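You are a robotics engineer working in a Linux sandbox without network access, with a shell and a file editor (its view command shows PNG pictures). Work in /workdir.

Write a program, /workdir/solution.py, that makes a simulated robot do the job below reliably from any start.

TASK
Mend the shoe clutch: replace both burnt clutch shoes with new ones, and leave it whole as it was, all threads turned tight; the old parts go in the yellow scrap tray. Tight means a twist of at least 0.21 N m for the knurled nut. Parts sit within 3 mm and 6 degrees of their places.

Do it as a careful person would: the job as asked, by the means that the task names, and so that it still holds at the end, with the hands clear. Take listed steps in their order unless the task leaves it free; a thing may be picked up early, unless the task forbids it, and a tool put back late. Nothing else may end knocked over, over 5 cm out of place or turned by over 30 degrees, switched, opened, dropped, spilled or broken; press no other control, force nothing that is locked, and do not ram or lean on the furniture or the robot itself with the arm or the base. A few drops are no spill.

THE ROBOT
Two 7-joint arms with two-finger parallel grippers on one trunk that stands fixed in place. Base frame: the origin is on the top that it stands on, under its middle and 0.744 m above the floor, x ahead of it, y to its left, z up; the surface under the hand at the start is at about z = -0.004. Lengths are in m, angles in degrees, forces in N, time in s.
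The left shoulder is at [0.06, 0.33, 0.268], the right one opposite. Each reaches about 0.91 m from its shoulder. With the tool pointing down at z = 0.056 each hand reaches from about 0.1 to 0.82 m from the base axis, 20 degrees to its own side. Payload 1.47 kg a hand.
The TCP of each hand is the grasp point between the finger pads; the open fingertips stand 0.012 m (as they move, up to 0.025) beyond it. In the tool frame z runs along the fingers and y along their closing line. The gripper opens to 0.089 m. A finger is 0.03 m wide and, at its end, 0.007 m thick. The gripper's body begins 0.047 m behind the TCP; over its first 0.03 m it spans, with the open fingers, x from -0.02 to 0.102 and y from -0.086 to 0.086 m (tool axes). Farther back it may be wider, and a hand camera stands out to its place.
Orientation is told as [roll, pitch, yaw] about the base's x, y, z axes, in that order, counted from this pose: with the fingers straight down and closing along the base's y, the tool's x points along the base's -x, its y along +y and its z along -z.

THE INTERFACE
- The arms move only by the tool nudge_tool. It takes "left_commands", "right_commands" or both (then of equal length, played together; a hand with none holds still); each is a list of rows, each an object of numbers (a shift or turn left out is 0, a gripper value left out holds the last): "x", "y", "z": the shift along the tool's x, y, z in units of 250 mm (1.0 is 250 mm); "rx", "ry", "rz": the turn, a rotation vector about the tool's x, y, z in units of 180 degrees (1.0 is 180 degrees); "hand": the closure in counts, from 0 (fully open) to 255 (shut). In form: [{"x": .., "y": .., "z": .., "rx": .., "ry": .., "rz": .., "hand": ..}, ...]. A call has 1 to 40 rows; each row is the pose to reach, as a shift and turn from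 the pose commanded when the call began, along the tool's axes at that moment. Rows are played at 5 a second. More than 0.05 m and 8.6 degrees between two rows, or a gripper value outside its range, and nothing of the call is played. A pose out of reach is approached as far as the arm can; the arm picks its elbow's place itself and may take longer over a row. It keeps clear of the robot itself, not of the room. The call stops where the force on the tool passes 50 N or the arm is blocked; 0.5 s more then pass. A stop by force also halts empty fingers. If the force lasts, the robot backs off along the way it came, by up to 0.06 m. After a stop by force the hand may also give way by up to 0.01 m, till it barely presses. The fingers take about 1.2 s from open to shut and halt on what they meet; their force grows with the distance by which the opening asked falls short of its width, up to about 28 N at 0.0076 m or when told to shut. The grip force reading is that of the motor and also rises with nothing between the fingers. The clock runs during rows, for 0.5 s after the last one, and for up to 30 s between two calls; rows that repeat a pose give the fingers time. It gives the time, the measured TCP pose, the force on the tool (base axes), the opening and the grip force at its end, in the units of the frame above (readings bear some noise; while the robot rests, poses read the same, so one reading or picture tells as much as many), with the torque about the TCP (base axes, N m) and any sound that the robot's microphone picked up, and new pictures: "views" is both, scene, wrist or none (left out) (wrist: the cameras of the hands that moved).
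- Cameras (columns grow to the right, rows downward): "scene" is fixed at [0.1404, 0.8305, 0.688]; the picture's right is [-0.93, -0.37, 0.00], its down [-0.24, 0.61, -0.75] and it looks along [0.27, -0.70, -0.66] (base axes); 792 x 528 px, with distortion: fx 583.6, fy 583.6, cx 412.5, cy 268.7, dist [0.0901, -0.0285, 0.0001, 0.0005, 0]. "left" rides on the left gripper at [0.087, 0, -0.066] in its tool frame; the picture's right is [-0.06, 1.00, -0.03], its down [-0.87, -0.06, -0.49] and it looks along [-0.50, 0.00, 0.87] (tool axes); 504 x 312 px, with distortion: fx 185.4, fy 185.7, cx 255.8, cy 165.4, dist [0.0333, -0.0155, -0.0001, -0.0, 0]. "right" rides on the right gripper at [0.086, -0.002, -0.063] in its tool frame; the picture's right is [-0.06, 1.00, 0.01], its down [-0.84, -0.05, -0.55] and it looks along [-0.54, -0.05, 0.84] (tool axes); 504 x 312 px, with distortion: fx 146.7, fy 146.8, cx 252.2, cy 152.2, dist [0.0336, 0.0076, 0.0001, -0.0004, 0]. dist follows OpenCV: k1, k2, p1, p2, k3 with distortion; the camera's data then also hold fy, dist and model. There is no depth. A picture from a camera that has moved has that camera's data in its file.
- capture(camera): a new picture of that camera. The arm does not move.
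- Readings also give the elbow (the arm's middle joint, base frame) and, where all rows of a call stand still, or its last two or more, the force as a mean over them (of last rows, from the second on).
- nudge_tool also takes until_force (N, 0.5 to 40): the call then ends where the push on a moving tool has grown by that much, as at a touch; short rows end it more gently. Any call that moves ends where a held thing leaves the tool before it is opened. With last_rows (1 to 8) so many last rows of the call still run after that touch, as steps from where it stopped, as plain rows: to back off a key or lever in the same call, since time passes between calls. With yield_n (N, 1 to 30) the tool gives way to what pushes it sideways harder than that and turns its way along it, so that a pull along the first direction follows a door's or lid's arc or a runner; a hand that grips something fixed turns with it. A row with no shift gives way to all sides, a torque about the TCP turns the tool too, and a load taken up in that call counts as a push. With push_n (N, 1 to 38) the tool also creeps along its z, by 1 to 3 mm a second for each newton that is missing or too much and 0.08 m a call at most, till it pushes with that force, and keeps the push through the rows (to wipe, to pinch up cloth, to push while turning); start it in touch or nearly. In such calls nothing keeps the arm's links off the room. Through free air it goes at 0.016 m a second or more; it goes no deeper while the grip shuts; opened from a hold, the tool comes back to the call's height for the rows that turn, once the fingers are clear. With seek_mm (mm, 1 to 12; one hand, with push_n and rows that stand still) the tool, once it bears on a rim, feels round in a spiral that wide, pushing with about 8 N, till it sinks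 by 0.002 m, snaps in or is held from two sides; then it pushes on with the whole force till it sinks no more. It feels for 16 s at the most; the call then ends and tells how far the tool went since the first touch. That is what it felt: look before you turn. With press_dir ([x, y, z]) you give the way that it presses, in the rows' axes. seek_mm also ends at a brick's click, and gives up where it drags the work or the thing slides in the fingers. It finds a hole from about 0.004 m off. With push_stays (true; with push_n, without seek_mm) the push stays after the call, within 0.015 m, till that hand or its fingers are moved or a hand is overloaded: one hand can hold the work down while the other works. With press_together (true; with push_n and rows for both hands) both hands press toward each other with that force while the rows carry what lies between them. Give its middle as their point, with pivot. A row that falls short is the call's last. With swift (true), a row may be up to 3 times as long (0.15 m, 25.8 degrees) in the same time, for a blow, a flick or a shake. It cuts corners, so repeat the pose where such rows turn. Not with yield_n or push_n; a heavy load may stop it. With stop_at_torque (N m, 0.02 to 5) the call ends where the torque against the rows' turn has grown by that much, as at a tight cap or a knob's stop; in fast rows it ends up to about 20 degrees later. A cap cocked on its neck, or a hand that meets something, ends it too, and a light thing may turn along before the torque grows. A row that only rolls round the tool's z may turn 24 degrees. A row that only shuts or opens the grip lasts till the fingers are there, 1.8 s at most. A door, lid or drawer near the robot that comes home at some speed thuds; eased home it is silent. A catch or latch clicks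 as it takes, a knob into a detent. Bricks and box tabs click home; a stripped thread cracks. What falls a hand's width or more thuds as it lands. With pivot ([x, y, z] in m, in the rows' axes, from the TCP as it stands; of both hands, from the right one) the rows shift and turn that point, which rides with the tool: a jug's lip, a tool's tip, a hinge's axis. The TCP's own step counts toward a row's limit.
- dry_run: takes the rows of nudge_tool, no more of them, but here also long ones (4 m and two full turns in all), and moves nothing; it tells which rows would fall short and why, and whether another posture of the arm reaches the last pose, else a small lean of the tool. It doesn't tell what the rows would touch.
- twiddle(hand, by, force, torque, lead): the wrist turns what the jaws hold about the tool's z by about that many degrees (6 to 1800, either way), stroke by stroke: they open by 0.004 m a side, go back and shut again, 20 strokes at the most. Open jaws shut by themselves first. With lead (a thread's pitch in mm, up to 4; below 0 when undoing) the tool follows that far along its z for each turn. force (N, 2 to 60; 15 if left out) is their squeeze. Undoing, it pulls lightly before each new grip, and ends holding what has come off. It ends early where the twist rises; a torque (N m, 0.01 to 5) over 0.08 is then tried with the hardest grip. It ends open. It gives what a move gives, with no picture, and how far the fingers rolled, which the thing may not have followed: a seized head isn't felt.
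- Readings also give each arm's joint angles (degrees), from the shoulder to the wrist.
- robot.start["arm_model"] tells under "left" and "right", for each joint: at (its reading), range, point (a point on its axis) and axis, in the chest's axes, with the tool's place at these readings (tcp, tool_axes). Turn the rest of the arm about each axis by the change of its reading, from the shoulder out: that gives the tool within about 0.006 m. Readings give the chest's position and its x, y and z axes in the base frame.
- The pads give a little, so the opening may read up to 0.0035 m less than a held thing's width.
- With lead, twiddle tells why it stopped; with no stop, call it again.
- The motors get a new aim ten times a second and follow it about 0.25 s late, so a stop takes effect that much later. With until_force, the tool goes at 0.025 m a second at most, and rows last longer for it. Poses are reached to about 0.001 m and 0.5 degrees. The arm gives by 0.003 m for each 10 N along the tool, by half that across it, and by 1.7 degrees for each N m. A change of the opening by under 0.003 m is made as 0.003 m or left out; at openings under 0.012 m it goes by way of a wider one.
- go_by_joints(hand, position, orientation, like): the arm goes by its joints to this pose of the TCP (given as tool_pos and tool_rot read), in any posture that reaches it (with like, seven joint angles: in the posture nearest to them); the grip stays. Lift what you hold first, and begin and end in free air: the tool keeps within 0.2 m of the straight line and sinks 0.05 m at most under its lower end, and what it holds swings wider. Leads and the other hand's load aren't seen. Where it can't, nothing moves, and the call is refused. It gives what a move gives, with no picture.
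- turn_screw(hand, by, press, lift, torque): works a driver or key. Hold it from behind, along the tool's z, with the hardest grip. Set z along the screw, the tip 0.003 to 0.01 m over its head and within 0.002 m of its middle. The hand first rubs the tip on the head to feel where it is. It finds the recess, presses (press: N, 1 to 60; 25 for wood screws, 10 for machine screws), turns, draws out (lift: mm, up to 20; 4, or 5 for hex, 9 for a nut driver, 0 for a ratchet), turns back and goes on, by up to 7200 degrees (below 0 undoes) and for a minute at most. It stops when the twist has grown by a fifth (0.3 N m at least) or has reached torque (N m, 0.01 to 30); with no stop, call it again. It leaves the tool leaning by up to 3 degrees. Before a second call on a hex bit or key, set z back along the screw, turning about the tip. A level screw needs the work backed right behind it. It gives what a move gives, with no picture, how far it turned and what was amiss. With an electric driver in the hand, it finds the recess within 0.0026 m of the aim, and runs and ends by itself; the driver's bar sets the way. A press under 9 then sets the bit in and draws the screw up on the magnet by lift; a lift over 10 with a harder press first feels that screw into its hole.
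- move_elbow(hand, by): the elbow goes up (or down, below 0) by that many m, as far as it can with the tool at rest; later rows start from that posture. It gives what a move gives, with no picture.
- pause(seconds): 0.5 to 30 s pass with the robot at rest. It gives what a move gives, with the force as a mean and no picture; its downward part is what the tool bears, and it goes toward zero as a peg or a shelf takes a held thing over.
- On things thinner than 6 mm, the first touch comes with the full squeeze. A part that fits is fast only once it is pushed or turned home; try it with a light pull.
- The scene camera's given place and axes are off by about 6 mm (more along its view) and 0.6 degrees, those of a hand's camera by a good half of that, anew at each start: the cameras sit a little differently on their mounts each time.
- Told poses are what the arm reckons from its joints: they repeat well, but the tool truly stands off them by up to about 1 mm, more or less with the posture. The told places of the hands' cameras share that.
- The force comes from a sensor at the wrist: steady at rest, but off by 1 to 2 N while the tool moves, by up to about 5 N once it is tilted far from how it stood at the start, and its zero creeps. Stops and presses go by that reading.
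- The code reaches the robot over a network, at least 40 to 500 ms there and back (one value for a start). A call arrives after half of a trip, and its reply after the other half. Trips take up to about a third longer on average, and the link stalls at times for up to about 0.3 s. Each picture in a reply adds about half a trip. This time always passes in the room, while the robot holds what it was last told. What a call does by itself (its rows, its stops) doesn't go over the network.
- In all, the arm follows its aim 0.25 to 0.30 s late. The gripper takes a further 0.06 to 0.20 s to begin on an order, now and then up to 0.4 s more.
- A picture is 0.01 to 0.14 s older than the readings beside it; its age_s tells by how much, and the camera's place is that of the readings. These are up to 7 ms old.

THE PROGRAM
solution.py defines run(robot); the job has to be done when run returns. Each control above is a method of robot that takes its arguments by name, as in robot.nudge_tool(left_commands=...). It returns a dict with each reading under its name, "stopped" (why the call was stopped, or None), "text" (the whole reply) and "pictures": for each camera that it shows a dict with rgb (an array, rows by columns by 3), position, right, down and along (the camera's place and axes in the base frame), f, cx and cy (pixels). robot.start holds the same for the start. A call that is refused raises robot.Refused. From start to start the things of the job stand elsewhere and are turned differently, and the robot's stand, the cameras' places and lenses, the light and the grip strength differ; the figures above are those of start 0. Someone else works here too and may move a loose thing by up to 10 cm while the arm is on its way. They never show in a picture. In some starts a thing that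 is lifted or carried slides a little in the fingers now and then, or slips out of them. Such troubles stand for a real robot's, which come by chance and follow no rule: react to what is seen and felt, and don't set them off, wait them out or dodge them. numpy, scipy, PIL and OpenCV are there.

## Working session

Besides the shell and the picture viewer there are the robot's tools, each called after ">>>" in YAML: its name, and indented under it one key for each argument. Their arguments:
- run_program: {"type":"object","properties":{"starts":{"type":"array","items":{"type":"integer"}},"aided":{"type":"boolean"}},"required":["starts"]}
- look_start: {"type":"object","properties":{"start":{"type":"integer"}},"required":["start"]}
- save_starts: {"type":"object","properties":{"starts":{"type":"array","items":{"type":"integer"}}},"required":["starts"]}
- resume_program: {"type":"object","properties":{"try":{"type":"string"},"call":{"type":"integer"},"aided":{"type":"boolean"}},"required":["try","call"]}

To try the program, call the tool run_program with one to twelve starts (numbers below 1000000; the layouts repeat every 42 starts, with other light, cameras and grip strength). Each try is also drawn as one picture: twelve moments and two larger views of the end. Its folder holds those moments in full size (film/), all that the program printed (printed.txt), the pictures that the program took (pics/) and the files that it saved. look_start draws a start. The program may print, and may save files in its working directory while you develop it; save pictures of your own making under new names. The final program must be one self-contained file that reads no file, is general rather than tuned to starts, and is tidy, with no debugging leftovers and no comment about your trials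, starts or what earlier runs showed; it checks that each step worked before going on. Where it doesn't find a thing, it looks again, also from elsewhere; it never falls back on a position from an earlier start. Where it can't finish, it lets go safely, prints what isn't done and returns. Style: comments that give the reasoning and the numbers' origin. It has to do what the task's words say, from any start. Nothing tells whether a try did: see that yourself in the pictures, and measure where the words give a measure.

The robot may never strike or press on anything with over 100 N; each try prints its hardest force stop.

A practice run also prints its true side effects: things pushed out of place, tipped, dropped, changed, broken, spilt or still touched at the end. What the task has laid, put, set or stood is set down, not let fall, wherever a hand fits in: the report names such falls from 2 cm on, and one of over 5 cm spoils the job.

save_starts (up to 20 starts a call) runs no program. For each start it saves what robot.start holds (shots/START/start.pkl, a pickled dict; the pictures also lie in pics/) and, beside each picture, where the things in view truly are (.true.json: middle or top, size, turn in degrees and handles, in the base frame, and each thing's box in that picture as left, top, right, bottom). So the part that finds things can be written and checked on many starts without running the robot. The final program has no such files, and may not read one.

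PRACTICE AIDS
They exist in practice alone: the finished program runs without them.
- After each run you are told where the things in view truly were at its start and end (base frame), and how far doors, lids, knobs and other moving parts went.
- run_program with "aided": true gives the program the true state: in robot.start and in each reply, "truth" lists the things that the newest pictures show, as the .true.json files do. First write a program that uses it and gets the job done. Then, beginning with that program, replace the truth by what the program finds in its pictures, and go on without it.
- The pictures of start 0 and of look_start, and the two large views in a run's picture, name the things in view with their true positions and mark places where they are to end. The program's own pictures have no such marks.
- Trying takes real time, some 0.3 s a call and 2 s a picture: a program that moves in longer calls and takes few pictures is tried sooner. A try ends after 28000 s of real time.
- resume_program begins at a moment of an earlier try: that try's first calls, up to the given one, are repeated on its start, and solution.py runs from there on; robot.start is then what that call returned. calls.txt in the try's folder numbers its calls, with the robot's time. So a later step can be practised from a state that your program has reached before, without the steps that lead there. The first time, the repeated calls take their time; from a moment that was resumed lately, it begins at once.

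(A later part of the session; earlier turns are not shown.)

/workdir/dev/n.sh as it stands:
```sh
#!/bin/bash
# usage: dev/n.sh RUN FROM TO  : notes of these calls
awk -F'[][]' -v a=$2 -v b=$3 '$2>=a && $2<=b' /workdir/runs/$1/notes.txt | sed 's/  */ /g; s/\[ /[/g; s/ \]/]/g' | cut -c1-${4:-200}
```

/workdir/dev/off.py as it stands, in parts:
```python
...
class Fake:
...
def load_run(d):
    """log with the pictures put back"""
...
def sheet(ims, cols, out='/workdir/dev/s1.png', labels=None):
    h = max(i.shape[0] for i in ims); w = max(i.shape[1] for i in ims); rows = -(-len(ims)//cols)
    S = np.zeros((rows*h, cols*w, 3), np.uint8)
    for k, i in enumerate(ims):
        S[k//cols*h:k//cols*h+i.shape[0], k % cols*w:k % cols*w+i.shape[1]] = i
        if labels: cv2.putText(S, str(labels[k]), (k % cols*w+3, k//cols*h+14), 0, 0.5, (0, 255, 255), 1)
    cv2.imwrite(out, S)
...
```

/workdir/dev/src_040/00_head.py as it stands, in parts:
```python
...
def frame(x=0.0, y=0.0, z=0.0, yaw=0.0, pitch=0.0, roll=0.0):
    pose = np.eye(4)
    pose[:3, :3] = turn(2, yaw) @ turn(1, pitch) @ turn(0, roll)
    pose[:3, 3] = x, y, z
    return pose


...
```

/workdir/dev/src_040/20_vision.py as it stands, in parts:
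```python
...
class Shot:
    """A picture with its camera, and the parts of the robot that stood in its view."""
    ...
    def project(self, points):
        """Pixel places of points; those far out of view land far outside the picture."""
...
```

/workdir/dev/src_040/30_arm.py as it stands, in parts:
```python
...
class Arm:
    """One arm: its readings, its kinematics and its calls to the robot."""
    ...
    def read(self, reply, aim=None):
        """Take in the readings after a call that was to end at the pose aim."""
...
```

>>> run_program:
  starts: [2123,2165,2207,2249,2104,2146,2133,2175,2108,2119]
  aided: true

```text
start 2123: the program ran to its end; ended at 792 s after 352 calls; force stops 0; side effects: none; picture: runs/040_start2123/film.png
truly, at the start (base frame, m): side plate middle [0.2, 0.264, 0.056], turned -125.0 degrees; clutch drum middle [0.201, 0.264, 0.055], turned -125.0 degrees; relined clutch shoe middle [0.16, 0.43, 0.005], turned 113.0 degrees; relined clutch shoe middle [-0.021, 0.118, 0.005], turned 33.0 degrees; knurled nut middle [0.201, 0.264, 0.085], turned -125.0 degrees; burnt clutch shoe middle [0.198, 0.23, 0.039], turned -95.0 degrees; yellow scrap tray top [0.352, 0.516, -0.001], turned -107.0 degrees; yellow scrap tray middle [0.352, 0.516, 0.009], turned -107.0 degrees
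truly, at the end (base frame, m): side plate middle [0.2, 0.263, 0.056], turned -125.0 degrees; clutch drum middle [0.2, 0.264, 0.055], turned -125.0 degrees; relined clutch shoe middle [0.198, 0.229, 0.039], turned -95.0 degrees; knurled nut middle [0.201, 0.264, 0.085], turned 19.0 degrees; burnt clutch shoe middle [0.375, 0.511, 0.009], turned -16.0 degrees; burnt clutch shoe middle [0.325, 0.525, 0.009], turned -16.0 degrees; yellow scrap tray top [0.352, 0.516, -0.001], turned -107.0 degrees; yellow scrap tray middle [0.352, 0.516, 0.009], turned -107.0 degrees; leaflet middle [0.39, 0.102, 0.128], turned -109.0 degrees
The nut took 0.39 N m.
The clutch is mended.

start 2165: the program ran to its end; ended at 976 s after 381 calls; force stops 0; side effects: none; picture: runs/040_start2165/film.png
truly, at the start (base frame, m): side plate middle [0.2, 0.264, 0.06], turned -125.0 degrees; clutch drum middle [0.201, 0.264, 0.059], turned -125.0 degrees; relined clutch shoe middle [0.16, 0.43, 0.009], turned 113.0 degrees; relined clutch shoe middle [-0.021, 0.118, 0.009], turned 33.0 degrees; knurled nut middle [0.201, 0.264, 0.089], turned -125.0 degrees; burnt clutch shoe middle [0.198, 0.23, 0.043], turned -95.0 degrees; yellow scrap tray top [0.352, 0.516, 0.003], turned -107.0 degrees; yellow scrap tray middle [0.352, 0.516, 0.013], turned -107.0 degrees; leaflet middle [0.39, 0.102, 0.132], turned -109.0 degrees
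truly, at the end (base frame, m): side plate middle [0.2, 0.264, 0.06], turned -125.0 degrees; clutch drum middle [0.201, 0.263, 0.059], turned -125.0 degrees; relined clutch shoe middle [0.198, 0.229, 0.043], turned -95.0 degrees; knurled nut middle [0.201, 0.264, 0.089], turned -15.0 degrees; burnt clutch shoe middle [0.375, 0.51, 0.013], turned -16.0 degrees; burnt clutch shoe middle [0.325, 0.525, 0.013], turned -17.0 degrees; yellow scrap tray top [0.352, 0.516, 0.003], turned -107.0 degrees; yellow scrap tray middle [0.352, 0.516, 0.013], turned -107.0 degrees; leaflet middle [0.39, 0.102, 0.132], turned -109.0 degrees
Note: the side plate slipped out of the fingers; looking for it.
The nut took 0.35 N m.
The clutch is mended.

start 2207: the program ran to its end; ended at 832 s after 368 calls; force stops 0; side effects: none; picture: runs/040_start2207/film.png
truly, at the start (base frame, m): side plate middle [0.2, 0.264, 0.052], turned -125.0 degrees; clutch drum middle [0.201, 0.264, 0.051], turned -125.0 degrees; relined clutch shoe middle [0.16, 0.43, 0.002], turned 113.0 degrees; relined clutch shoe middle [-0.021, 0.118, 0.002], turned 33.0 degrees; knurled nut middle [0.201, 0.264, 0.081], turned -125.0 degrees; burnt clutch shoe middle [0.198, 0.23, 0.036], turned -95.0 degrees; yellow scrap tray top [0.352, 0.516, -0.004], turned -107.0 degrees; leaflet middle [0.39, 0.103, 0.124], turned -109.0 degrees; yellow scrap tray middle [0.352, 0.516, 0.006], turned -107.0 degrees
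truly, at the end (base frame, m): side plate middle [0.2, 0.264, 0.052], turned -125.0 degrees; clutch drum middle [0.2, 0.264, 0.051], turned -125.0 degrees; knurled nut middle [0.201, 0.264, 0.081], turned 17.0 degrees; burnt clutch shoe middle [0.375, 0.509, 0.006], turned -18.0 degrees; burnt clutch shoe middle [0.325, 0.525, 0.006], turned -17.0 degrees; yellow scrap tray top [0.352, 0.516, -0.004], turned -107.0 degrees; yellow scrap tray middle [0.352, 0.516, 0.006], turned -107.0 degrees; leaflet middle [0.39, 0.103, 0.124], turned -109.0 degrees
The nut took 0.37 N m.
The clutch is mended.

start 2249: the program ran to its end; ended at 872 s after 355 calls; force stops 0; side effects: none; picture: runs/040_start2249/film.png
truly, at the start (base frame, m): side plate middle [0.2, 0.264, 0.055], turned -125.0 degrees; clutch drum middle [0.201, 0.264, 0.054], turned -125.0 degrees; relined clutch shoe middle [0.16, 0.43, 0.005], turned 113.0 degrees; relined clutch shoe middle [-0.021, 0.118, 0.005], turned 33.0 degrees; knurled nut middle [0.201, 0.264, 0.084], turned -125.0 degrees; yellow scrap tray top [0.352, 0.516, -0.001], turned -107.0 degrees; yellow scrap tray middle [0.352, 0.516, 0.009], turned -107.0 degrees
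truly, at the end (base frame, m): side plate middle [0.2, 0.264, 0.055], turned -125.0 degrees; clutch drum middle [0.201, 0.264, 0.054], turned -124.0 degrees; knurled nut middle [0.201, 0.264, 0.084], turned 21.0 degrees; burnt clutch shoe middle [0.376, 0.51, 0.009], turned -18.0 degrees; burnt clutch shoe middle [0.326, 0.524, 0.009], turned -17.0 degrees; yellow scrap tray top [0.352, 0.516, -0.001], turned -107.0 degrees; yellow scrap tray middle [0.352, 0.516, 0.009], turned -107.0 degrees; leaflet middle [0.39, 0.102, 0.128], turned -109.0 degrees
The nut took 0.33 N m.
The clutch is mended.

start 2104: the program ran to its end; ended at 1011 s after 437 calls; force stops 0; side effects: none; picture: runs/040_start2104/film.png
truly, at the start (base frame, m): side plate middle [0.201, 0.256, 0.057], turned -78.0 degrees; clutch drum middle [0.201, 0.257, 0.056], turned -78.0 degrees; relined clutch shoe middle [0.099, 0.084, 0.007], turned 93.0 degrees; relined clutch shoe middle [0.335, 0.254, 0.007], turned 13.0 degrees; relined clutch shoe middle [0.167, 0.249, 0.041], turned -168.0 degrees; knurled nut middle [0.201, 0.257, 0.086], turned -78.0 degrees; burnt clutch shoe middle [0.224, 0.232, 0.041], turned -48.0 degrees; yellow scrap tray top [0.131, 0.536, 0.001], turned -73.0 degrees; wheel hood middle [0.351, -0.155, 0.069], turned -122.0 degrees; leaflet middle [0.499, 0.317, 0.13], turned -70.0 degrees; yellow scrap tray middle [0.131, 0.536, 0.011], turned -73.0 degrees
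truly, at the end (base frame, m): side plate middle [0.201, 0.257, 0.057], turned -77.0 degrees; clutch drum middle [0.201, 0.257, 0.056], turned -78.0 degrees; knurled nut middle [0.201, 0.257, 0.086], turned -15.0 degrees; burnt clutch shoe middle [0.104, 0.528, 0.011], turned 17.0 degrees; burnt clutch shoe middle [0.15, 0.543, 0.011], turned 18.0 degrees; yellow scrap tray top [0.131, 0.536, 0.001], turned -73.0 degrees; yellow scrap tray middle [0.131, 0.536, 0.011], turned -73.0 degrees; tool rest middle [0.344, -0.281, 0.036], turned -122.0 degrees; wheel hood middle [0.351, -0.155, 0.069], turned -122.0 degrees; peg holder middle [0.373, -0.234, 0.014], turned -122.0 degrees
Note: the side plate slipped out of the fingers; looking for it.
Note: the nut slipped out of the fingers; looking for it.
The nut took 0.34 N m.
The clutch is mended.

start 2146: the program ran to its end; ended at 1065 s after 439 calls; force stops 0; side effects: none; picture: runs/040_start2146/film.png
truly, at the start (base frame, m): side plate middle [0.201, 0.256, 0.054], turned -78.0 degrees; clutch drum middle [0.201, 0.257, 0.053], turned -78.0 degrees; relined clutch shoe middle [0.099, 0.084, 0.003], turned 93.0 degrees; relined clutch shoe middle [0.335, 0.254, 0.003], turned 13.0 degrees; knurled nut middle [0.201, 0.257, 0.083], turned -78.0 degrees; leaflet middle [0.499, 0.317, 0.126], turned -70.0 degrees; wheel hood middle [0.351, -0.155, 0.065], turned -122.0 degrees; peg holder middle [0.373, -0.234, 0.01], turned -122.0 degrees; tool rest middle [0.344, -0.281, 0.033], turned -122.0 degrees
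truly, at the end (base frame, m): side plate middle [0.201, 0.256, 0.054], turned -78.0 degrees; clutch drum middle [0.202, 0.257, 0.053], turned -78.0 degrees; knurled nut middle [0.201, 0.257, 0.083], turned 112.0 degrees; burnt clutch shoe middle [0.104, 0.526, 0.007], turned 17.0 degrees; burnt clutch shoe middle [0.152, 0.542, 0.007], turned 17.0 degrees; yellow scrap tray top [0.131, 0.536, -0.003], turned -73.0 degrees; yellow scrap tray middle [0.131, 0.536, 0.007], turned -73.0 degrees; tool rest middle [0.344, -0.281, 0.033], turned -122.0 degrees; wheel hood middle [0.351, -0.155, 0.065], turned -122.0 degrees; peg holder middle [0.373, -0.234, 0.01], turned -122.0 degrees
Note: the nut slipped out of the fingers; looking for it.
Note: the nut slipped out of the fingers; looking for it.
The nut took 0.33 N m.
The clutch is mended.

start 2133: the program ran to its end; ended at 19 s after 7 calls; force stops 0; side effects: none; picture: runs/040_start2133/film.png
truly, at the start (base frame, m): side plate middle [0.024, -1.201, 0.059], turned 100.0 degrees; clutch drum middle [0.024, -1.201, 0.058], turned 100.0 degrees; relined clutch shoe middle [0.012, -0.965, 0.009], turned -177.0 degrees; relined clutch shoe middle [-0.018, -1.086, 0.009], turned 96.0 degrees; knurled nut middle [0.024, -1.201, 0.088], turned 100.0 degrees; burnt clutch shoe middle [0.002, -1.175, 0.043], turned 130.0 degrees; yellow scrap tray top [0.101, -1.505, 0.003], turned 110.0 degrees
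truly, at the end (base frame, m): side plate middle [0.024, -1.201, 0.059], turned 100.0 degrees; clutch drum middle [0.024, -1.201, 0.058], turned 100.0 degrees; relined clutch shoe middle [0.012, -0.965, 0.009], turned -177.0 degrees; relined clutch shoe middle [-0.018, -1.086, 0.009], turned 96.0 degrees; knurled nut middle [0.024, -1.201, 0.088], turned 100.0 degrees; burnt clutch shoe middle [0.002, -1.175, 0.043], turned 130.0 degrees; yellow scrap tray top [0.101, -1.505, 0.003], turned 110.0 degrees
Stopped: the leaflet is not to be seen, so there is no telling where there is room. Not done: find the parts, undo the nut, take off the drum, find the side plate, take off the side plate, find the burnt shoes, lay the burnt shoes in the tray, fit the new shoes, put back the side plate, put back the drum, tighten the nut, check the tray.

start 2175: the program ran to its end; ended at 839 s after 378 calls; force stops 0; side effects: none; picture: runs/040_start2175/film.png
truly, at the start (base frame, m): side plate middle [0.195, 0.275, 0.058], turned -80.0 degrees; clutch drum middle [0.195, 0.275, 0.057], turned -80.0 degrees; relined clutch shoe middle [0.207, 0.039, 0.007], turned 3.0 degrees; relined clutch shoe middle [0.237, 0.16, 0.007], turned -84.0 degrees; knurled nut middle [0.195, 0.275, 0.087], turned -80.0 degrees; yellow scrap tray top [0.118, 0.58, 0.001], turned -70.0 degrees; leaflet middle [0.46, 0.336, 0.13], turned -100.0 degrees; wheel hood middle [0.277, -0.226, 0.069], turned -32.0 degrees; tool rest middle [0.403, -0.232, 0.037], turned -32.0 degrees; peg holder middle [0.357, -0.203, 0.014], turned -32.0 degrees; yellow scrap tray middle [0.118, 0.58, 0.011], turned -70.0 degrees
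truly, at the end (base frame, m): side plate middle [0.195, 0.275, 0.058], turned -79.0 degrees; clutch drum middle [0.196, 0.276, 0.057], turned -80.0 degrees; relined clutch shoe middle [0.207, 0.308, 0.041], turned 71.0 degrees; knurled nut middle [0.195, 0.275, 0.087], turned 33.0 degrees; burnt clutch shoe middle [0.14, 0.589, 0.011], turned 20.0 degrees; burnt clutch shoe middle [0.093, 0.571, 0.011], turned 20.0 degrees; yellow scrap tray top [0.118, 0.58, 0.001], turned -70.0 degrees; yellow scrap tray middle [0.118, 0.58, 0.011], turned -70.0 degrees; wheel hood middle [0.277, -0.226, 0.069], turned -32.0 degrees; tool rest middle [0.403, -0.232, 0.037], turned -32.0 degrees; leaflet middle [0.661, -0.504, 0.13], turned -80.0 degrees; peg holder middle [0.357, -0.203, 0.014], turned -32.0 degrees
The nut took 0.37 N m.
The clutch is mended.

start 2108: the program ran to its end; ended at 910 s after 381 calls; force stops 0; side effects: none; picture: runs/040_start2108/film.png
truly, at the start (base frame, m): side plate middle [0.257, 0.199, 0.054], turned -135.0 degrees; clutch drum middle [0.258, 0.199, 0.053], turned -135.0 degrees; relined clutch shoe middle [0.167, 0.235, 0.004], turned -30.0 degrees; knurled nut middle [0.258, 0.199, 0.083], turned -135.0 degrees; yellow scrap tray top [0.441, 0.405, -0.002], turned -144.0 degrees; leaflet middle [0.332, -0.017, 0.126], turned -144.0 degrees; yellow scrap tray middle [0.441, 0.405, 0.008], turned -144.0 degrees
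truly, at the end (base frame, m): side plate middle [0.257, 0.2, 0.054], turned -135.0 degrees; clutch drum middle [0.258, 0.199, 0.053], turned -135.0 degrees; relined clutch shoe middle [0.249, 0.166, 0.038], turned -106.0 degrees; knurled nut middle [0.258, 0.199, 0.083], turned -56.0 degrees; burnt clutch shoe middle [0.456, 0.386, 0.008], turned -55.0 degrees; burnt clutch shoe middle [0.426, 0.427, 0.008], turned -54.0 degrees; yellow scrap tray top [0.441, 0.405, -0.002], turned -144.0 degrees; yellow scrap tray middle [0.441, 0.405, 0.008], turned -144.0 degrees; leaflet middle [0.332, -0.017, 0.126], turned -144.0 degrees
The nut took 0.36 N m.
The clutch is mended.

start 2119: the program ran to its end; ended at 1289 s after 496 calls; force stops 0; side effects: none; picture: runs/040_start2119/film.png
truly, at the start (base frame, m): side plate middle [0.293, 0.172, 0.058], turned -102.0 degrees; clutch drum middle [0.293, 0.172, 0.057], turned -102.0 degrees; relined clutch shoe middle [0.105, 0.131, 0.007], turned 31.0 degrees; relined clutch shoe middle [0.32, 0.0, 0.007], turned -165.0 degrees; relined clutch shoe middle [0.259, 0.179, 0.041], turned 168.0 degrees; knurled nut middle [0.293, 0.172, 0.087], turned -102.0 degrees; burnt clutch shoe middle [0.316, 0.197, 0.041], turned 48.0 degrees; yellow scrap tray top [0.343, 0.454, 0.001], turned -93.0 degrees; leaflet middle [0.59, 0.221, 0.13], turned -115.0 degrees; yellow scrap tray middle [0.343, 0.454, 0.011], turned -93.0 degrees; wheel hood middle [0.199, -0.254, 0.069], turned -91.0 degrees
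truly, at the end (base frame, m): side plate middle [0.293, 0.172, 0.058], turned -102.0 degrees; clutch drum middle [0.294, 0.172, 0.057], turned -102.0 degrees; relined clutch shoe middle [0.317, 0.198, 0.041], turned 49.0 degrees; knurled nut middle [0.293, 0.172, 0.087], turned -12.0 degrees; burnt clutch shoe middle [0.316, 0.455, 0.011], turned -3.0 degrees; burnt clutch shoe middle [0.367, 0.457, 0.011], turned -180.0 degrees; yellow scrap tray top [0.343, 0.456, 0.001], turned -92.0 degrees; yellow scrap tray middle [0.343, 0.456, 0.011], turned -92.0 degrees; leaflet middle [0.59, 0.221, 0.13], turned -115.0 degrees; tool rest middle [0.258, -0.366, 0.037], turned -91.0 degrees; wheel hood middle [0.199, -0.254, 0.069], turned -91.0 degrees; peg holder middle [0.259, -0.311, 0.014], turned -91.0 degrees
Note: the burnt shoe slipped out of the fingers; looking for it.
Note: the burnt shoe slipped out of the fingers; looking for it.
The nut took 0.36 N m.
The clutch is mended.
```

View /workdir/runs/040_start2133/film.png

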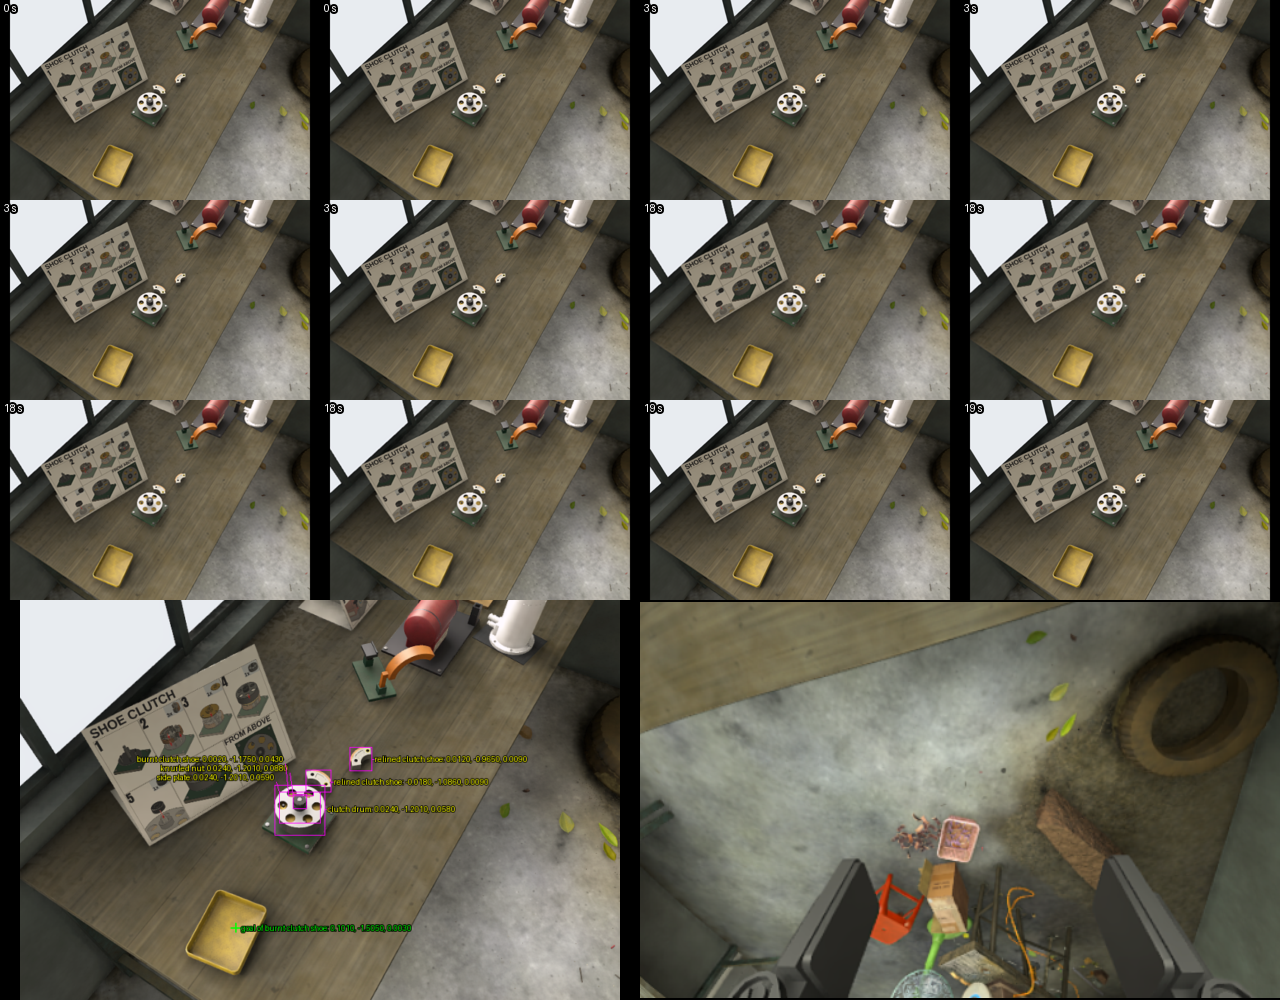

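```bash
cd /workdir; python3 dev/odd.py '040_*' | cut -c1-190 | head -70
```

```text
== 040_start2104
   [155] t=355.8 in hand side plate [0.03 -0.07 3.92 -0.08 -1.25 4.23] ev 0.85 gap 33.60 | true-est [-0.6 0.65 -2.72] yaw -0.9 tilt 1
   [159] t=362.6 nudge_tool stopped in row 11 (right hand): the held thing left the tool; the commanded pose is now the measured one
   [176] t=404.3 reached False side plate right cost 42.91 [306.48 62.27 -3.63]
   [229] t=513.0 in hand burnt shoe [-0.6 -0.04 -0.6 0.02 3.61 0.16] ev 0.79 gap 77.30 | true-est [-0.13 -0.4 0.17] yaw 0.1 tilt 2
   [333] t=764.2 go_by_joints stopped (right hand): the held thing left the tool; the commanded pose is now the measured one
   [351] t=804.7 in hand nut [0.1 -0.05 0.49 0.01 0.93 -0.] ev 0.45 gap 30.00 | true-est [0.16 0.12 0.41] yaw -0.1 tilt 0
== 040_start2108
   [99] t=247.8 lower nut True [-0.87 0.03 1.94 0.12 -0.05 -0.19] | true-est [-1.08 -0.2 -1.67] yaw 0.2 tilt 1
   [195] t=460.9 in hand new shoe [-0.34 0.1 2.16 0.21 0.82 -0.09] ev 0.75 gap 77.20 | true-est [-0.37 0.15 -0.65] yaw 0.2 tilt 0
== 040_start2119
   [171] t=407.2 in hand burnt shoe [-0.73 -0.11 1.05 0.08 3.67 0.06] ev 0.75 gap 77.20 | true-est [-1.41 -0.61 -0.7] yaw 0.2 tilt 4
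   [185] t=437.6 nudge_tool stopped in row 15 (left hand): the held thing left the tool; the commanded pose is now the measured one
   [236] t=605.1 in hand burnt shoe [2.79 -0.03 7.48 0.01 2.99 -2.97] ev 0.60 gap 29.30 | true-est [-0.58 0.89 -2.14] yaw 0.9 tilt 0
   [238] t=607.1 in hand burnt shoe [-0.29 -0.05 1.98 0.25 -1.83 -0.53] ev 0.70 gap 29.30 | true-est [1.39 -0.68 -1.85] yaw 0.6 tilt 2
   [256] t=647.6 go_by_joints stopped (left hand): the held thing left the tool; the commanded pose is now the measured one
   [281] t=728.8 lower burnt shoe True [-0.76 0.27 -2.19 -0.03 -0.12 -0.14] | true-est [1.04 1.05 -0.3] yaw -0.8 tilt 132
   [344] t=895.4 reached False new shoe right cost 47.63 [294.39 0.52 -3.34]
   [409] t=1073.4 in hand nut [-0.21 -0.32 0.16 0.24 0.03 -0.2] ev 0.51 gap 29.60 | true-est [-0.05 -0.37 -1.13] yaw -0.1 tilt 2
== 040_start2123
   [93] t=220.9 nudge_tool right hand out of reach, approached as far as the arm can: row 4 (row 4: the arm would meet the other arm; short by 0.006 m and 0.0 degrees)
   [98] t=231.7 lower nut True [-0.19 -0.27 1.81 0.12 -0.08 0.] | true-est [0.17 0.11 -1.95] yaw -0.0 tilt 2
   [158] t=382.5 realign left [0.1 1.61 -0.13] -0.00 -> [200.94 265.43 -4.81]
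   [217] t=497.0 realign right [1.55 -0.22 0.02] -0.03 -> [200.52 263.41 -4.74]
   [270] t=605.2 in hand nut [0. 0. 0. 0. 0. 0.] ev 0.44 gap 30.00 | true-est [0.25 0. -0.38] yaw -0.5 tilt 0
== 040_start2133
== 040_start2146
   [105] t=272.8 nudge_tool right hand out of reach, approached as far as the arm can: row 3 (row 3: the arm would meet the other arm; short by 0.005 m and 0.0 degrees)
   [107] t=276.9 go_by_joints stopped (right hand): the held thing left the tool; the commanded pose is now the measured one
   [115] t=295.7 track nut True [0.41 -0.24 -0. 0.] ev 0.82 | true-est [-70.79 121.96 107.99] yaw 0.0 tilt 4
   [316] t=764.5 nudge_tool stopped in row 7 (right hand): the held thing left the tool; the commanded pose is now the measured one
   [340] t=819.9 nudge_tool the right tool went since the first touch: [0.0, -0.0013, -0.0057] | stopped in row 3 (right hand): it sank and bears again, or is held from two sides; the comman
   [340] t=819.9 play right 3 [0. 0. 0. 0. 0. 0.] None {'push_n': 8, 'seek_mm': 3} -> z 110.40 gap 29.90 F [-0.2 0.6 0.] T 0.00 j7 122.50 STOP
== 040_start2165
   [92] t=251.6 nudge_tool right hand out of reach, approached as far as the arm can: row 3 (row 3: the arm would meet the other arm; short by 0.007 m and 0.0 degrees)
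   [134] t=350.6 nudge_tool stopped in row 6 (right hand): the held thing left the tool; the commanded pose is now the measured one
== 040_start2175
   [107] t=253.4 nudge_tool right hand out of reach, approached as far as the arm can: row 3 (row 3: the arm would meet the other arm; short by 0.004 m and 0.0 degrees)
== 040_start2207
   [247] t=553.1 reached False drum right cost 6.95 [140.26 -26.05 -9.31]
== 040_start2249
   [92] t=245.2 nudge_tool right hand out of reach, approached as far as the arm can: row 3 (row 3: the arm would meet the other arm; short by 0.004 m and 0.0 degrees)
   [189] t=466.6 realign left [-0.74 -1.55 -0.11] -0.17 -> [200.17 263.8 -5.06]
   [259] t=631.3 in hand nut [-0.48 -0.32 -0.58 0.24 2. -0.14] ev 0.48 gap 30.00 | true-est [0.36 -0.88 -0.68] yaw 0.4 tilt 0
```

```bash
cd /workdir && dev/n.sh 040_start2123 88 99 | cut -c1-200; echo; dev/n.sh 040_start2146 103 122 | cut -c1-200; echo;  dev/n.sh 040_start2119 178 190 | cut -c1-200; echo ...; dev/n.sh 040_start2119 226 290 | grep -v "  play" | cut -c1-200
```

```text
[88] t=210.7 play right 3 [0. 0. 0. 0. 0. 0.] 42 {} -> z 113.00 gap 42.00 F [0.3 0. 0.1] T 0.01 j7 -18.10 
[89] t=213.7 play right 12 [0. 0. 2. 0. 0. 175.] None {} -> z 112.40 gap 42.00 F [0.1 -0.2 0.1] T 0.01 j7 143.70 
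[90] t=215.5 play right 3 [0. 0. 0. 0. 0. 0.] 20 {} -> z 113.30 gap 30.00 F [0.7 0.1 0.2] T 0.01 j7 143.60 
[91] t=218.6 play right 12 [0. 0. -2.61 0. 0. -175.] None {} -> z 114.90 gap 30.00 F [0.2 -0.1 -0.5] T 0.01 j7 -18.10 
[92] t=219.6 play right 2 [-0. 0. -6. -0. -0. -0.] None {'until_force': 5} -> z 121.20 gap 30.00 F [0.3 -0.3 -0.9] T -0.00 j7 -18.30 
[93] t=220.9 nudge_tool right hand out of reach, approached as far as the arm can: row 4 (row 4: the arm would meet the other arm; short by 0.006 m and 0.0 degrees)
[93] t=220.9 play right 5 [-0.59 -0.1 -20.93 -0.2 0.1 0.19] None {'until_force': 12} -> z 130.90 gap 30.00 F [0.1 -0.3 -0.4] T -0.00 j7 -18.50 
[96] t=225.8 in hand nut [-0.34 0.07 -0.37 0. 1.05 -0.] ev 0.71 gap 30.00 | true-est [0.27 0.17 -0.95] yaw 0.0 tilt 1
[96] t=225.8 track new shoe False [-0. -0. 0. -0.] ev 0.06 | true-est [0.23 -0.34 0.72] yaw -0.6 tilt 0
[97] t=227.8 play right 2 [0.33 -0.07 0.37 -0. -1.05 0.] None {} -> z 83.70 gap 30.00 F [0.1 -0.1 -0.6] T 0.01 j7 -59.90 
[97] t=227.8 BROUGHT [181.08 131.65 -4.85] -100.00 tilt 0.00
[98] t=231.7 play right 19 [1.21 -0. 65.98 -0. 0. -0.] None {'until_force': 5} -> z 23.50 gap 30.00 F [0.2 0. 0.1] T 0.02 j7 -59.00 STOP
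[98] t=231.7 lower nut True [-0.19 -0.27 1.81 0.12 -0.08 0.] | true-est [0.17 0.11 -1.95] yaw -0.0 tilt 2
[99] t=233.3 play right 3 [0. 0. 0. 0. 0. 0.] 42 {} -> z 23.40 gap 42.00 F [0. -0.3 0.] T 0.02 j7 -59.00 

[103] t=270.0 play right 12 [0. 0. -2.61 0. 0. -175.] None {} -> z 112.60 gap 29.90 F [-0.5 -0.1 -0.5] T -0.00 j7 -17.10 
[104] t=271.2 play right 2 [0. -0. -6. 0. -0. 0.] None {'until_force': 5} -> z 119.40 gap 29.90 F [-0.3 0.1 -0.7] T 0.01 j7 -17.20 
[105] t=272.8 nudge_tool right hand out of reach, approached as far as the arm can: row 3 (row 3: the arm would meet the other arm; short by 0.005 m and 0.0 degrees)
[105] t=272.8 play right 5 [-0.64 0.23 -21.37 -0.2 -0. 0.14] None {'until_force': 12} -> z 125.80 gap 29.90 F [-0.5 -0.3 -1.] T 0.01 j7 -17.40 
[107] t=276.9 go_by_joints stopped (right hand): the held thing left the tool; the commanded pose is now the measured one
[108] t=279.0 play right 3 [0. 0. 0. 0. 0. 0.] 42 {} -> z 83.30 gap 42.10 F [-0.3 0.1 0.1] T 0.01 j7 12.20 
[109] t=283.9 play right 16 [-0. -0.35 -100.22 0. 0. 0.] None {'until_force': 10} -> z 183.30 gap 42.10 F [-0.2 -0.2 -0.3] T 0.01 j7 12.60 
[113] t=290.1 track tray False [0. 0. 0. -0.] ev 0.01 | true-est [1.43 0.47 0.38] yaw 0.1 tilt 0
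[113] t=290.1 track new shoe True [0.14 -0.49 0. -0.59] ev 0.79 | true-est [-0. -0.27 0.12] yaw 0.4 tilt 0
[113] t=290.1 track new shoe True [-0.18 -0.16 0. 0.43] ev 0.74 | true-est [0. 0.19 0.61] yaw 0.3 tilt 0
[113] t=290.1 track new shoe True [-0.25 -0.22 0. 0.5] ev 0.65 | true-est [0.19 0.46 0.61] yaw -0.2 tilt 0
[113] t=290.1 REACH nut right cost 54.53 [336.09 108.68 -6.99]
[115] t=295.7 track nut True [0.41 -0.24 -0. 0.] ev 0.82 | true-est [-70.79 121.96 107.99] yaw 0.0 tilt 4
[116] t=297.5 play right 2 [-0.42 0.23 0. -0. 0. -0.] None {} -> z 81.90 gap 42.10 F [0.2 0. 0.] T 0.00 j7 137.70 
[117] t=301.6 play right 16 [0. -0. 62. -0. -0. 0.] None {'until_force': 5} -> z 20.30 gap 42.10 F [-0.2 -0.2 0.3] T 0.01 j7 137.80 
[118] t=303.7 play right 3 [0. 0. 0. 0. 0. 0.] 20 {} -> z 20.50 gap 29.70 F [-0.3 -0.2 0.7] T -0.00 j7 138.20 
[118] t=303.7 reached True nut right cost 54.53 [335.71 109.01 -6.99]
[119] t=307.2 play right 13 [0.12 -0.29 -62. 0.1 0. 0.2] None {'until_force': 12} -> z 82.40 gap 29.70 F [0. -0.3 -0.2] T -0.00 j7 138.20 
[121] t=308.7 in hand nut [-0.25 0.13 -0.07 -0.07 2.02 0.04] ev 0.68 gap 29.70 | true-est [-0.07 0.28 -0.57] yaw 0.0 tilt 180
[122] t=310.5 play right 2 [0.25 -0.13 0.08 0.07 -2.02 -0.04] None {} -> z 82.00 gap 29.70 F [-0.1 -0.1 -0.3] T 0.01 j7 140.90 

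[178] t=420.8 track burnt shoe True [0.16 -0.19 0. 0.11] ev 0.88 | true-est [-2.26 -0.15 0.66] yaw -0.0 tilt 0
[178] t=420.8 REACH burnt shoe left cost 98.49 [317.51 197.91 31.32]
[181] t=425.3 realign left [-0.79 0.24 -0.21] 0.05 -> [293.21 172.22 -2.9]
[181] t=425.3 track nut True [-0.5 -0.9 -0. -0.01] ev 0.79 | true-est [0.19 -0.7 0.33] yaw 0.0 tilt 0
[181] t=425.3 track tray False [0. 0. 0. -0.] ev 0.00 | true-est [-1.27 1.02 0.66] yaw -0.7 tilt 0
[181] t=425.3 track side plate False [0. 0. 0. -0.] ev 0.26 | true-est [-0.76 -0.41 -0.09] yaw 0.0 tilt 0
[181] t=425.3 track burnt shoe False [0. 0. 0. 0.] ev 0.00 | true-est [-2.26 -258.15 30.66] yaw -9.0 tilt 0
[182] t=427.3 play left 2 [-0.35 -0.78 0. 0. 0. -0.05] None {} -> z 129.20 gap 86.80 F [0.3 -0.2 -0.4] T -0.01 j7 73.50 
[183] t=432.0 play left 19 [0. -0. 77.52 -0. 0. 0.] None {'until_force': 5} -> z 51.20 gap 86.80 F [0.3 -0.4 -0.2] T 0.01 j7 73.20 
[184] t=434.1 play left 3 [0. 0. 0. 0. 0. 0.] 72 {} -> z 51.40 gap 77.20 F [0.2 -0.4 -0.1] T 0.00 j7 73.10 
[184] t=434.1 reached True burnt shoe left cost 98.49 [316.68 198.14 31.1]
[185] t=437.6 nudge_tool stopped in row 15 (left hand): the held thing left the tool; the commanded pose is now the measured one
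[186] t=439.6 play left 3 [0. 0. 0. 0. 0. 0.] 86 {} -> z 119.40 gap 85.50 F [0.3 -0.2 -0.5] T 0.01 j7 73.00 
[187] t=443.3 play left 14 [-0.23 0.12 -67.12 0. -0. -0.] None {'until_force': 10} -> z 186.90 gap 85.50 F [0.5 -0.5 -0.3] T 0.00 j7 72.80 
...
[232] t=572.4 track drum True [1.37 -0.06 0. 0.28] ev 0.85 | true-est [0.17 0.73 0.22] yaw -0.2 tilt 0
[232] t=572.4 track nut True [1.17 1.5 0. 0.] ev 0.74 | true-est [-0.06 1.83 0.37] yaw -0.0 tilt 0
[232] t=572.4 track tray True [-1.77 -0.4 0. 1.91] ev 0.79 | true-est [1.78 -0.32 0.66] yaw -1.5 tilt 0
[232] t=572.4 track new shoe True [0.78 -0.9 -0. -0.27] ev 0.79 | true-est [0.71 0.03 0.33] yaw 0.9 tilt 0
[232] t=572.4 track side plate True [-0.03 2.59 0. -0.52] ev 0.73 | true-est [-0.07 1.42 -0.09] yaw 0.4 tilt 0
[232] t=572.4 track burnt shoe True [0.01 -2.21 -0. 0.45] ev 0.50 | true-est [-1.65 0.87 0.66] yaw -0.2 tilt 0
[232] t=572.4 track drum True [-0.31 0.09 0. 0.03] ev 0.87 | true-est [0.35 0.46 0.22] yaw -0.2 tilt 0
[236] t=605.1 in hand burnt shoe [2.79 -0.03 7.48 0.01 2.99 -2.97] ev 0.60 gap 29.30 | true-est [-0.58 0.89 -2.14] yaw 0.9 tilt 0
[237] t=607.1 play left 2 [-2.05 0.17 -7.13 0.09 -2.84 3.11] None {} -> z 93.40 gap 29.30 F [0.5 -0.3 -1.9] T 0.01 j7 -17.60 
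[238] t=607.1 in hand burnt shoe [-0.29 -0.05 1.98 0.25 -1.83 -0.53] ev 0.70 gap 29.30 | true-est [1.39 -0.68 -1.85] yaw 0.6 tilt 2
[239] t=609.1 play left 2 [0.22 0.04 -1.99 -0.25 1.83 0.53] None {} -> z 95.50 gap 29.30 F [0.4 -0.3 -1.8] T 0.01 j7 -18.70 
[239] t=609.1 BROUGHT [490.55 -53.74 -2.9] -160.00 tilt 0.00
[240] t=613.9 play left 19 [1.15 -0.29 65.51 0. 0. 0.] None {'until_force': 5} -> z 34.50 gap 29.30 F [0.3 -0.3 -1.8] T 0.01 j7 -18.40 STOP
[240] t=613.9 lower burnt shoe True [-0.45 0.82 0.64 0.28 0.2 -0.06] | true-est [0.8 -0.67 -0.75] yaw 0.1 tilt 0
[241] t=615.6 play left 3 [0. 0. 0. 0. 0. 0.] 36 {} -> z 34.50 gap 36.00 F [0.4 -0.2 -0.3] T 0.01 j7 -18.40 
[242] t=618.8 play left 11 [-1.56 -0.25 -51.58 -0.1 -0.5 -0.] None {'until_force': 10} -> z 86.10 gap 36.00 F [0.5 -0.4 -0.4] T 0.01 j7 -18.40 
[243] t=618.8 track burnt shoe True [-0.36 1.02 0. 0.03] ev 0.76 | true-est [0.77 -0.42 -0.1] yaw -0.0 tilt 0
[243] t=618.8 REACH burnt shoe left cost 47.01 [491.23 -54.58 -2.9]
[244] t=621.9 play left 3 [0. 0. 0. 0. 0. 0.] 86 {} -> z 85.80 gap 86.40 F [0.4 -0.4 -0.5] T -0.00 j7 -18.40 
[250] t=631.8 track burnt shoe True [0.06 0.2 -0. 0.44] ev 0.77 | true-est [0.76 -0.21 -0.1] yaw -0.5 tilt 0
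[251] t=633.7 play left 2 [0.06 -0.22 0. -0. -0. -0.44] None {} -> z 78.90 gap 86.40 F [0.4 -0.2 -0.1] T 0.01 j7 -117.60 
[252] t=637.8 play left 16 [-0. 0. 61.52 0. 0. -0.] None {'until_force': 5} -> z 18.00 gap 86.40 F [0.3 -0.3 -0.1] T 0.01 j7 -117.20 
[253] t=639.8 play left 3 [0. 0. 0. 0. 0. 0.] 72 {} -> z 17.80 gap 77.20 F [0.4 -0.5 -0.1] T -0.00 j7 -117.20 
[253] t=639.8 reached True burnt shoe left cost 47.01 [491.24 -54.84 -2.9]
[254] t=643.3 play left 13 [0. 0.28 -61.52 0. 0.1 0.07] None {'until_force': 12} -> z 79.30 gap 77.20 F [0.4 -0.2 -2.] T 0.01 j7 -117.00 
[256] t=647.6 go_by_joints stopped (left hand): the held thing left the tool; the commanded pose is now the measured one
[257] t=649.5 play left 3 [0. 0. 0. 0. 0. 0.] 86 {} -> z 140.80 gap 86.40 F [0.3 -0.4 -0.2] T 0.01 j7 -97.60 
[258] t=652.5 play left 10 [6.96 12.85 -43.64 0. -0. 0.] None {'until_force': 10} -> z 186.90 gap 86.40 F [0.3 -0.3 -0.1] T 0.00 j7 -97.00 
[266] t=668.7 track drum True [0.22 1.01 0. 0.11] ev 0.84 | true-est [-0.46 -0.18 0.22] yaw -0.3 tilt 0
[266] t=668.7 track nut True [-1.75 -1.01 -0. 0.] ev 0.80 | true-est [-0.75 -0.07 0.37] yaw -0.0 tilt 0
[266] t=668.7 track tray False [0. 0. -0. -0.] ev 0.22
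[266] t=668.7 track new shoe False [0. -0. 0. 0.] ev 0.30 | true-est [0.71 0.03 0.33] yaw 0.9 tilt 0
[266] t=668.7 track new shoe False [0. -0. 0. 0.] ev 0.02 | true-est [-24.8 1.51 0.29] yaw -4.9 tilt 0
[266] t=668.7 track side plate True [-0.56 -1.55 -0. 0.22] ev 0.81 | true-est [-0.65 -0.13 -0.09] yaw 0.1 tilt 0
[266] t=668.7 track burnt shoe False [0. 0. 0. -0.] ev 0.03 | true-est [-1.65 0.87 0.66] yaw -0.2 tilt 0
[266] t=668.7 track drum True [-0.78 -0.1 -0. 0.03] ev 0.82 | true-est [0.2 -0.6 0.22] yaw -0.3 tilt 0
[266] t=668.7 REACH burnt shoe right cost 234.66 [344.16 23.72 14.57]
[267] t=697.2 play right 3 [0. 0. 0. 0. 0. 0.] 32 {} -> z 399.80 gap 31.60 F [-0.6 -0.1 -0.5] T 0.02 j7 0.10 
[271] t=705.3 track burnt shoe True [-0. -0.82 -0.38 -1.] ev 0.84 | true-est [0.62 0.38 -0.73] yaw 8.1 tilt 90
[271] t=705.3 track drum True [0.4 -0.5 -0. -0.03] ev 0.88 | true-est [0.21 0.04 0.22] yaw -0.3 tilt 0
[272] t=707.3 play right 2 [0.15 -2.6 0.66 -2.31 1. -0.75] None {} -> z 85.80 gap 31.60 F [-1.1 -0.2 -0.4] T 0.02 j7 -159.10 
[273] t=710.6 play right 12 [-9.9 0. 42.89 -0. 0. -0.] None {'until_force': 5} -> z 41.30 gap 31.60 F [-1. 0. -0.2] T 0.02 j7 -159.20 
[274] t=712.7 play right 3 [0. 0. 0. 0. 0. 0.] 10 {} -> z 41.20 gap 20.40 F [-1.2 0. -0.2] T 0.01 j7 -159.10 
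[274] t=712.7 reached True burnt shoe right cost 234.66 [343.24 23.76 14.57]
[275] t=715.5 play right 9 [10.57 -0.36 -42.74 -0.15 -0.19 0.09] None {'until_force': 12} -> z 85.60 gap 20.40 F [-0.8 0. -2.1] T 0.02 j7 -159.70 
[279] t=722.9 in hand burnt shoe [-1.23 0.22 0.73 -0.08 -0.91 0.36] ev 0.75 gap 20.40 | true-est [0.88 0.88 0.5] yaw -1.2 tilt 132
[280] t=724.9 play right 2 [1.21 -0.22 -0.75 0.08 0.91 -0.36] None {} -> z 67.00 gap 20.40 F [-1.1 0. -1.4] T 0.03 j7 -88.60 
[280] t=724.9 BROUGHT [414.02 -101.91 9.35] -160.00 tilt 50.00
[281] t=728.8 play right 14 [-9.13 2.57 39.77 0. -0. -0.] None {'until_force': 5} -> z 36.90 gap 20.40 F [-1. 0.1 0.4] T 0.02 j7 -90.70 STOP
[281] t=728.8 lower burnt shoe True [-0.76 0.27 -2.19 -0.03 -0.12 -0.14] | true-est [1.04 1.05 -0.3] yaw -0.8 tilt 132
[282] t=730.7 play right 3 [0. 0. 0. 0. 0. 0.] 32 {} -> z 36.70 gap 32.00 F [-1. 0.3 -0.2] T 0.03 j7 -90.70 
[283] t=733.2 play right 8 [8.7 0.13 -36.53 -0. -0. -0.] None {'until_force': 10} -> z 65.70 gap 32.00 F [-1.2 0.4 0.4] T 0.03 j7 -89.10 
```

```bash
cd /workdir && grep "nut" runs/040_start2146/notes.txt | grep -v "  play" | tail -14 | cut -c1-170; grep -n "^NUT" -A4 dev/src/10_shapes.py; grep -l "lower nut.*tilt 1[78][0-9]" runs/*/notes.txt
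```

```text
[276] t=669.5 track nut True [-0.49  0.38 -0.    0.  ] ev 0.78 | true-est [0.24 0.48 0.09] yaw 0.0 tilt 180
[294] t=709.9 track nut True [-0.21  0.05 -0.   -0.01] ev 0.79 | true-est [0.06 0.6  0.09] yaw 0.0 tilt 180
[307] t=743.0 REACH nut right cost 53.23 [310.94 138.4   -7.09]
[312] t=753.5 track nut True [ 0.17  0.21  0.   -0.  ] ev 0.84 | true-est [0.29 0.74 0.09] yaw 0.0 tilt 180
[315] t=762.4 reached True nut right cost 53.23 [310.7  138.29  -7.09]
[322] t=779.0 REACH nut right cost 54.41 [311.43 138.19  -6.98]
[326] t=791.8 track nut True [ 0.53 -0.34 -0.   -0.  ] ev 0.79 | true-est [-0.04 -0.69 -0.02] yaw 0.0 tilt 180
[329] t=799.9 reached True nut right cost 54.41 [311.06 138.72  -6.98]
[333] t=806.2 in hand nut [-0.16  0.1  -0.22 -0.09  2.43  0.06] ev 0.60 gap 29.90 | true-est [-0.6   0.34 -0.22] yaw 0.0 tilt 180
[335] t=808.1 in hand nut [ 0.01 -0.09 -0.08  0.09  0.33 -0.13] ev 0.62 gap 29.90 | true-est [ 0.19  0.08 -0.98] yaw -0.0 tilt 178
[341] t=821.6 lower nut True [-0.56  0.68 -0.39 -0.06  0.1  -0.13] | true-est [-0.74  0.59  0.22] yaw -0.1 tilt 180
[344] t=825.4 track nut True [-0.83  1.12  0.   -0.  ] ev 0.62 | true-est [-0.87  1.09 -0.17] yaw -0.2 tilt 180
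[344] t=825.4 REACH nut right cost 61.72 [201.87 255.91  84.17]
[354] t=847.9 reached True nut right cost 61.72 [202.1  255.46  83.79]
202:NUT = Shape([], [Solid(0, 12.8, 14.6)], [arc(14.1, 13), arc(14.5, 0.7), arc(6.2, 13, step=1.5)], 1)
203-TRAY = Shape([Solid(0, TRAY_FLOOR, 12, (63, 48)), Solid(0, TRAY_RIM, 12, (63, 48), bore=7)],
204-             edges=[rounded_rectangle(63, 48, 12, z) for z in (1, TRAY_RIM)], period=180)
205-PARTS = (HUB, *SHOES, PLATE, DRUM, NUT, TRAY)  # these may show in new places as the job goes on
206-SMALL = (*PARTS, BASE, SHOE_RING)
runs/031_start2/notes.txt
runs/031_start3/notes.txt
runs/031_start7/notes.txt
runs/040_start2146/notes.txt
```

```bash
cd /workdir/dev && cat pv.py; grep "track nut True" ../runs/040_start2146/notes.txt | head -3 | cut -c1-150; grep -h "track nut True\|REACH nut" ../runs/040_start2104/notes.txt | cut -c1-150 | tail -8; grep -h "REACH nut\|reached True nut" ../runs/040_start2146/notes.txt | head -2
```

```text
"""usage: pv.py RUN CALL... : sheet of the pictures of these calls -> dev/s1.png"""
import sys
exec(open('/workdir/dev/off.py').read())
L = load_run('/workdir/runs/' + sys.argv[1])
want = []
for a in sys.argv[2:]:
    if '-' in a: lo, hi = map(int, a.split('-')); want += range(lo, hi + 1)
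    else: want.append(int(a))
ims, labels = [], []
for i in want:
    if i < len(L) and isinstance(L[i][2], dict):
        for c, p in L[i][2]['pictures'].items():
            im = p['rgb'][..., ::-1]
            if c == 'scene': im = cv2.resize(im, (468, 312))
            ims.append(np.ascontiguousarray(im)); labels.append(f'{i} {c}')
sheet(ims, min(3, len(ims)), labels=labels); print(labels)
[115] t=295.7 track nut True [ 0.41 -0.24 -0.    0.  ] ev 0.82 | true-est [-70.79 121.96 107.99] yaw 0.0 tilt 4
[128] t=322.6 track nut True [ 0.05 -0.7   0.   -0.  ] ev 0.81 | true-est [0.03 0.01 0.09] yaw 0.0 tilt 180
[170] t=420.3 track nut True [0.08 0.81 0.   0.  ] ev 0.76 | true-est [0.38 0.74 0.09] yaw -0.0 tilt 180
[272] t=616.0 track nut True [-0.3  0.1 -0.   0. ] ev 0.81 | true-est [ 1.1  -0.12  0.75] yaw 0.0 tilt 0
[290] t=657.7 track nut True [ 0.08 -0.58  0.    0.  ] ev 0.80 | true-est [ 1.18 -0.7   0.75] yaw 0.0 tilt 0
[322] t=740.1 REACH nut right cost 56.94 [264.82 147.7   -3.75]
[327] t=750.4 track nut True [-0.48  0.3  -0.   -0.  ] ev 0.74 | true-est [ 0.7  -0.4   0.75] yaw 0.0 tilt 0
[339] t=778.6 REACH nut right cost 52.25 [335.79  98.65  -3.62]
[344] t=790.9 track nut True [-0.14  0.22 -0.   -0.  ] ev 0.64 | true-est [0.14 0.59 0.62] yaw -0.0 tilt 0
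[356] t=814.2 track nut True [ 0.35 -0.18  0.   -0.  ] ev 0.62 | true-est [ 0.28  0.3  -0.56] yaw 0.1 tilt 0
[356] t=814.2 REACH nut right cost 49.90 [200.72 256.7   87.56]
[44] t=108.7 REACH nut right cost 59.59 [201.33 256.64  76.32]
[54] t=134.3 reached True nut right cost 59.59 [201.3  256.71  76.21]
```

```bash
cd /workdir/dev && cat > e42.py <<'P'
from off import *
ims=[];lab=[]
for run,calls in (('040_start2104',[(327,[264.82,147.7,3]),(344,[335.79,98.65,3]),(351,None)]),('040_start2146',[(312,[310.94,138.4,0]),(326,[311,138.4,0]),(333,None)])):
    L=load_run('/workdir/runs/'+run); arm=Arm(Fake(L[0][2]),'right')
    for i,pos in calls:
        p=L[i][2]['pictures']['right']; s=Shot(p,[])
        if pos is None:
            arm.read(L[i-1][2]); pos=(arm.tool@frame(z=12))[:3,3]
        u,v=s.project(np.array([pos],float))[0]; h=20 if i not in(351,333) else 36
        ims.append(cv2.resize(np.ascontiguousarray(p['rgb'][int(v)-h:int(v)+h,int(u)-h:int(u)+h,::-1]),(300,300),interpolation=cv2.INTER_CUBIC)); lab.append(run[-4:]+' %d'%i)
sheet(ims,3,labels=lab)
P
python3 e42.py
```

```text
(no output)
```

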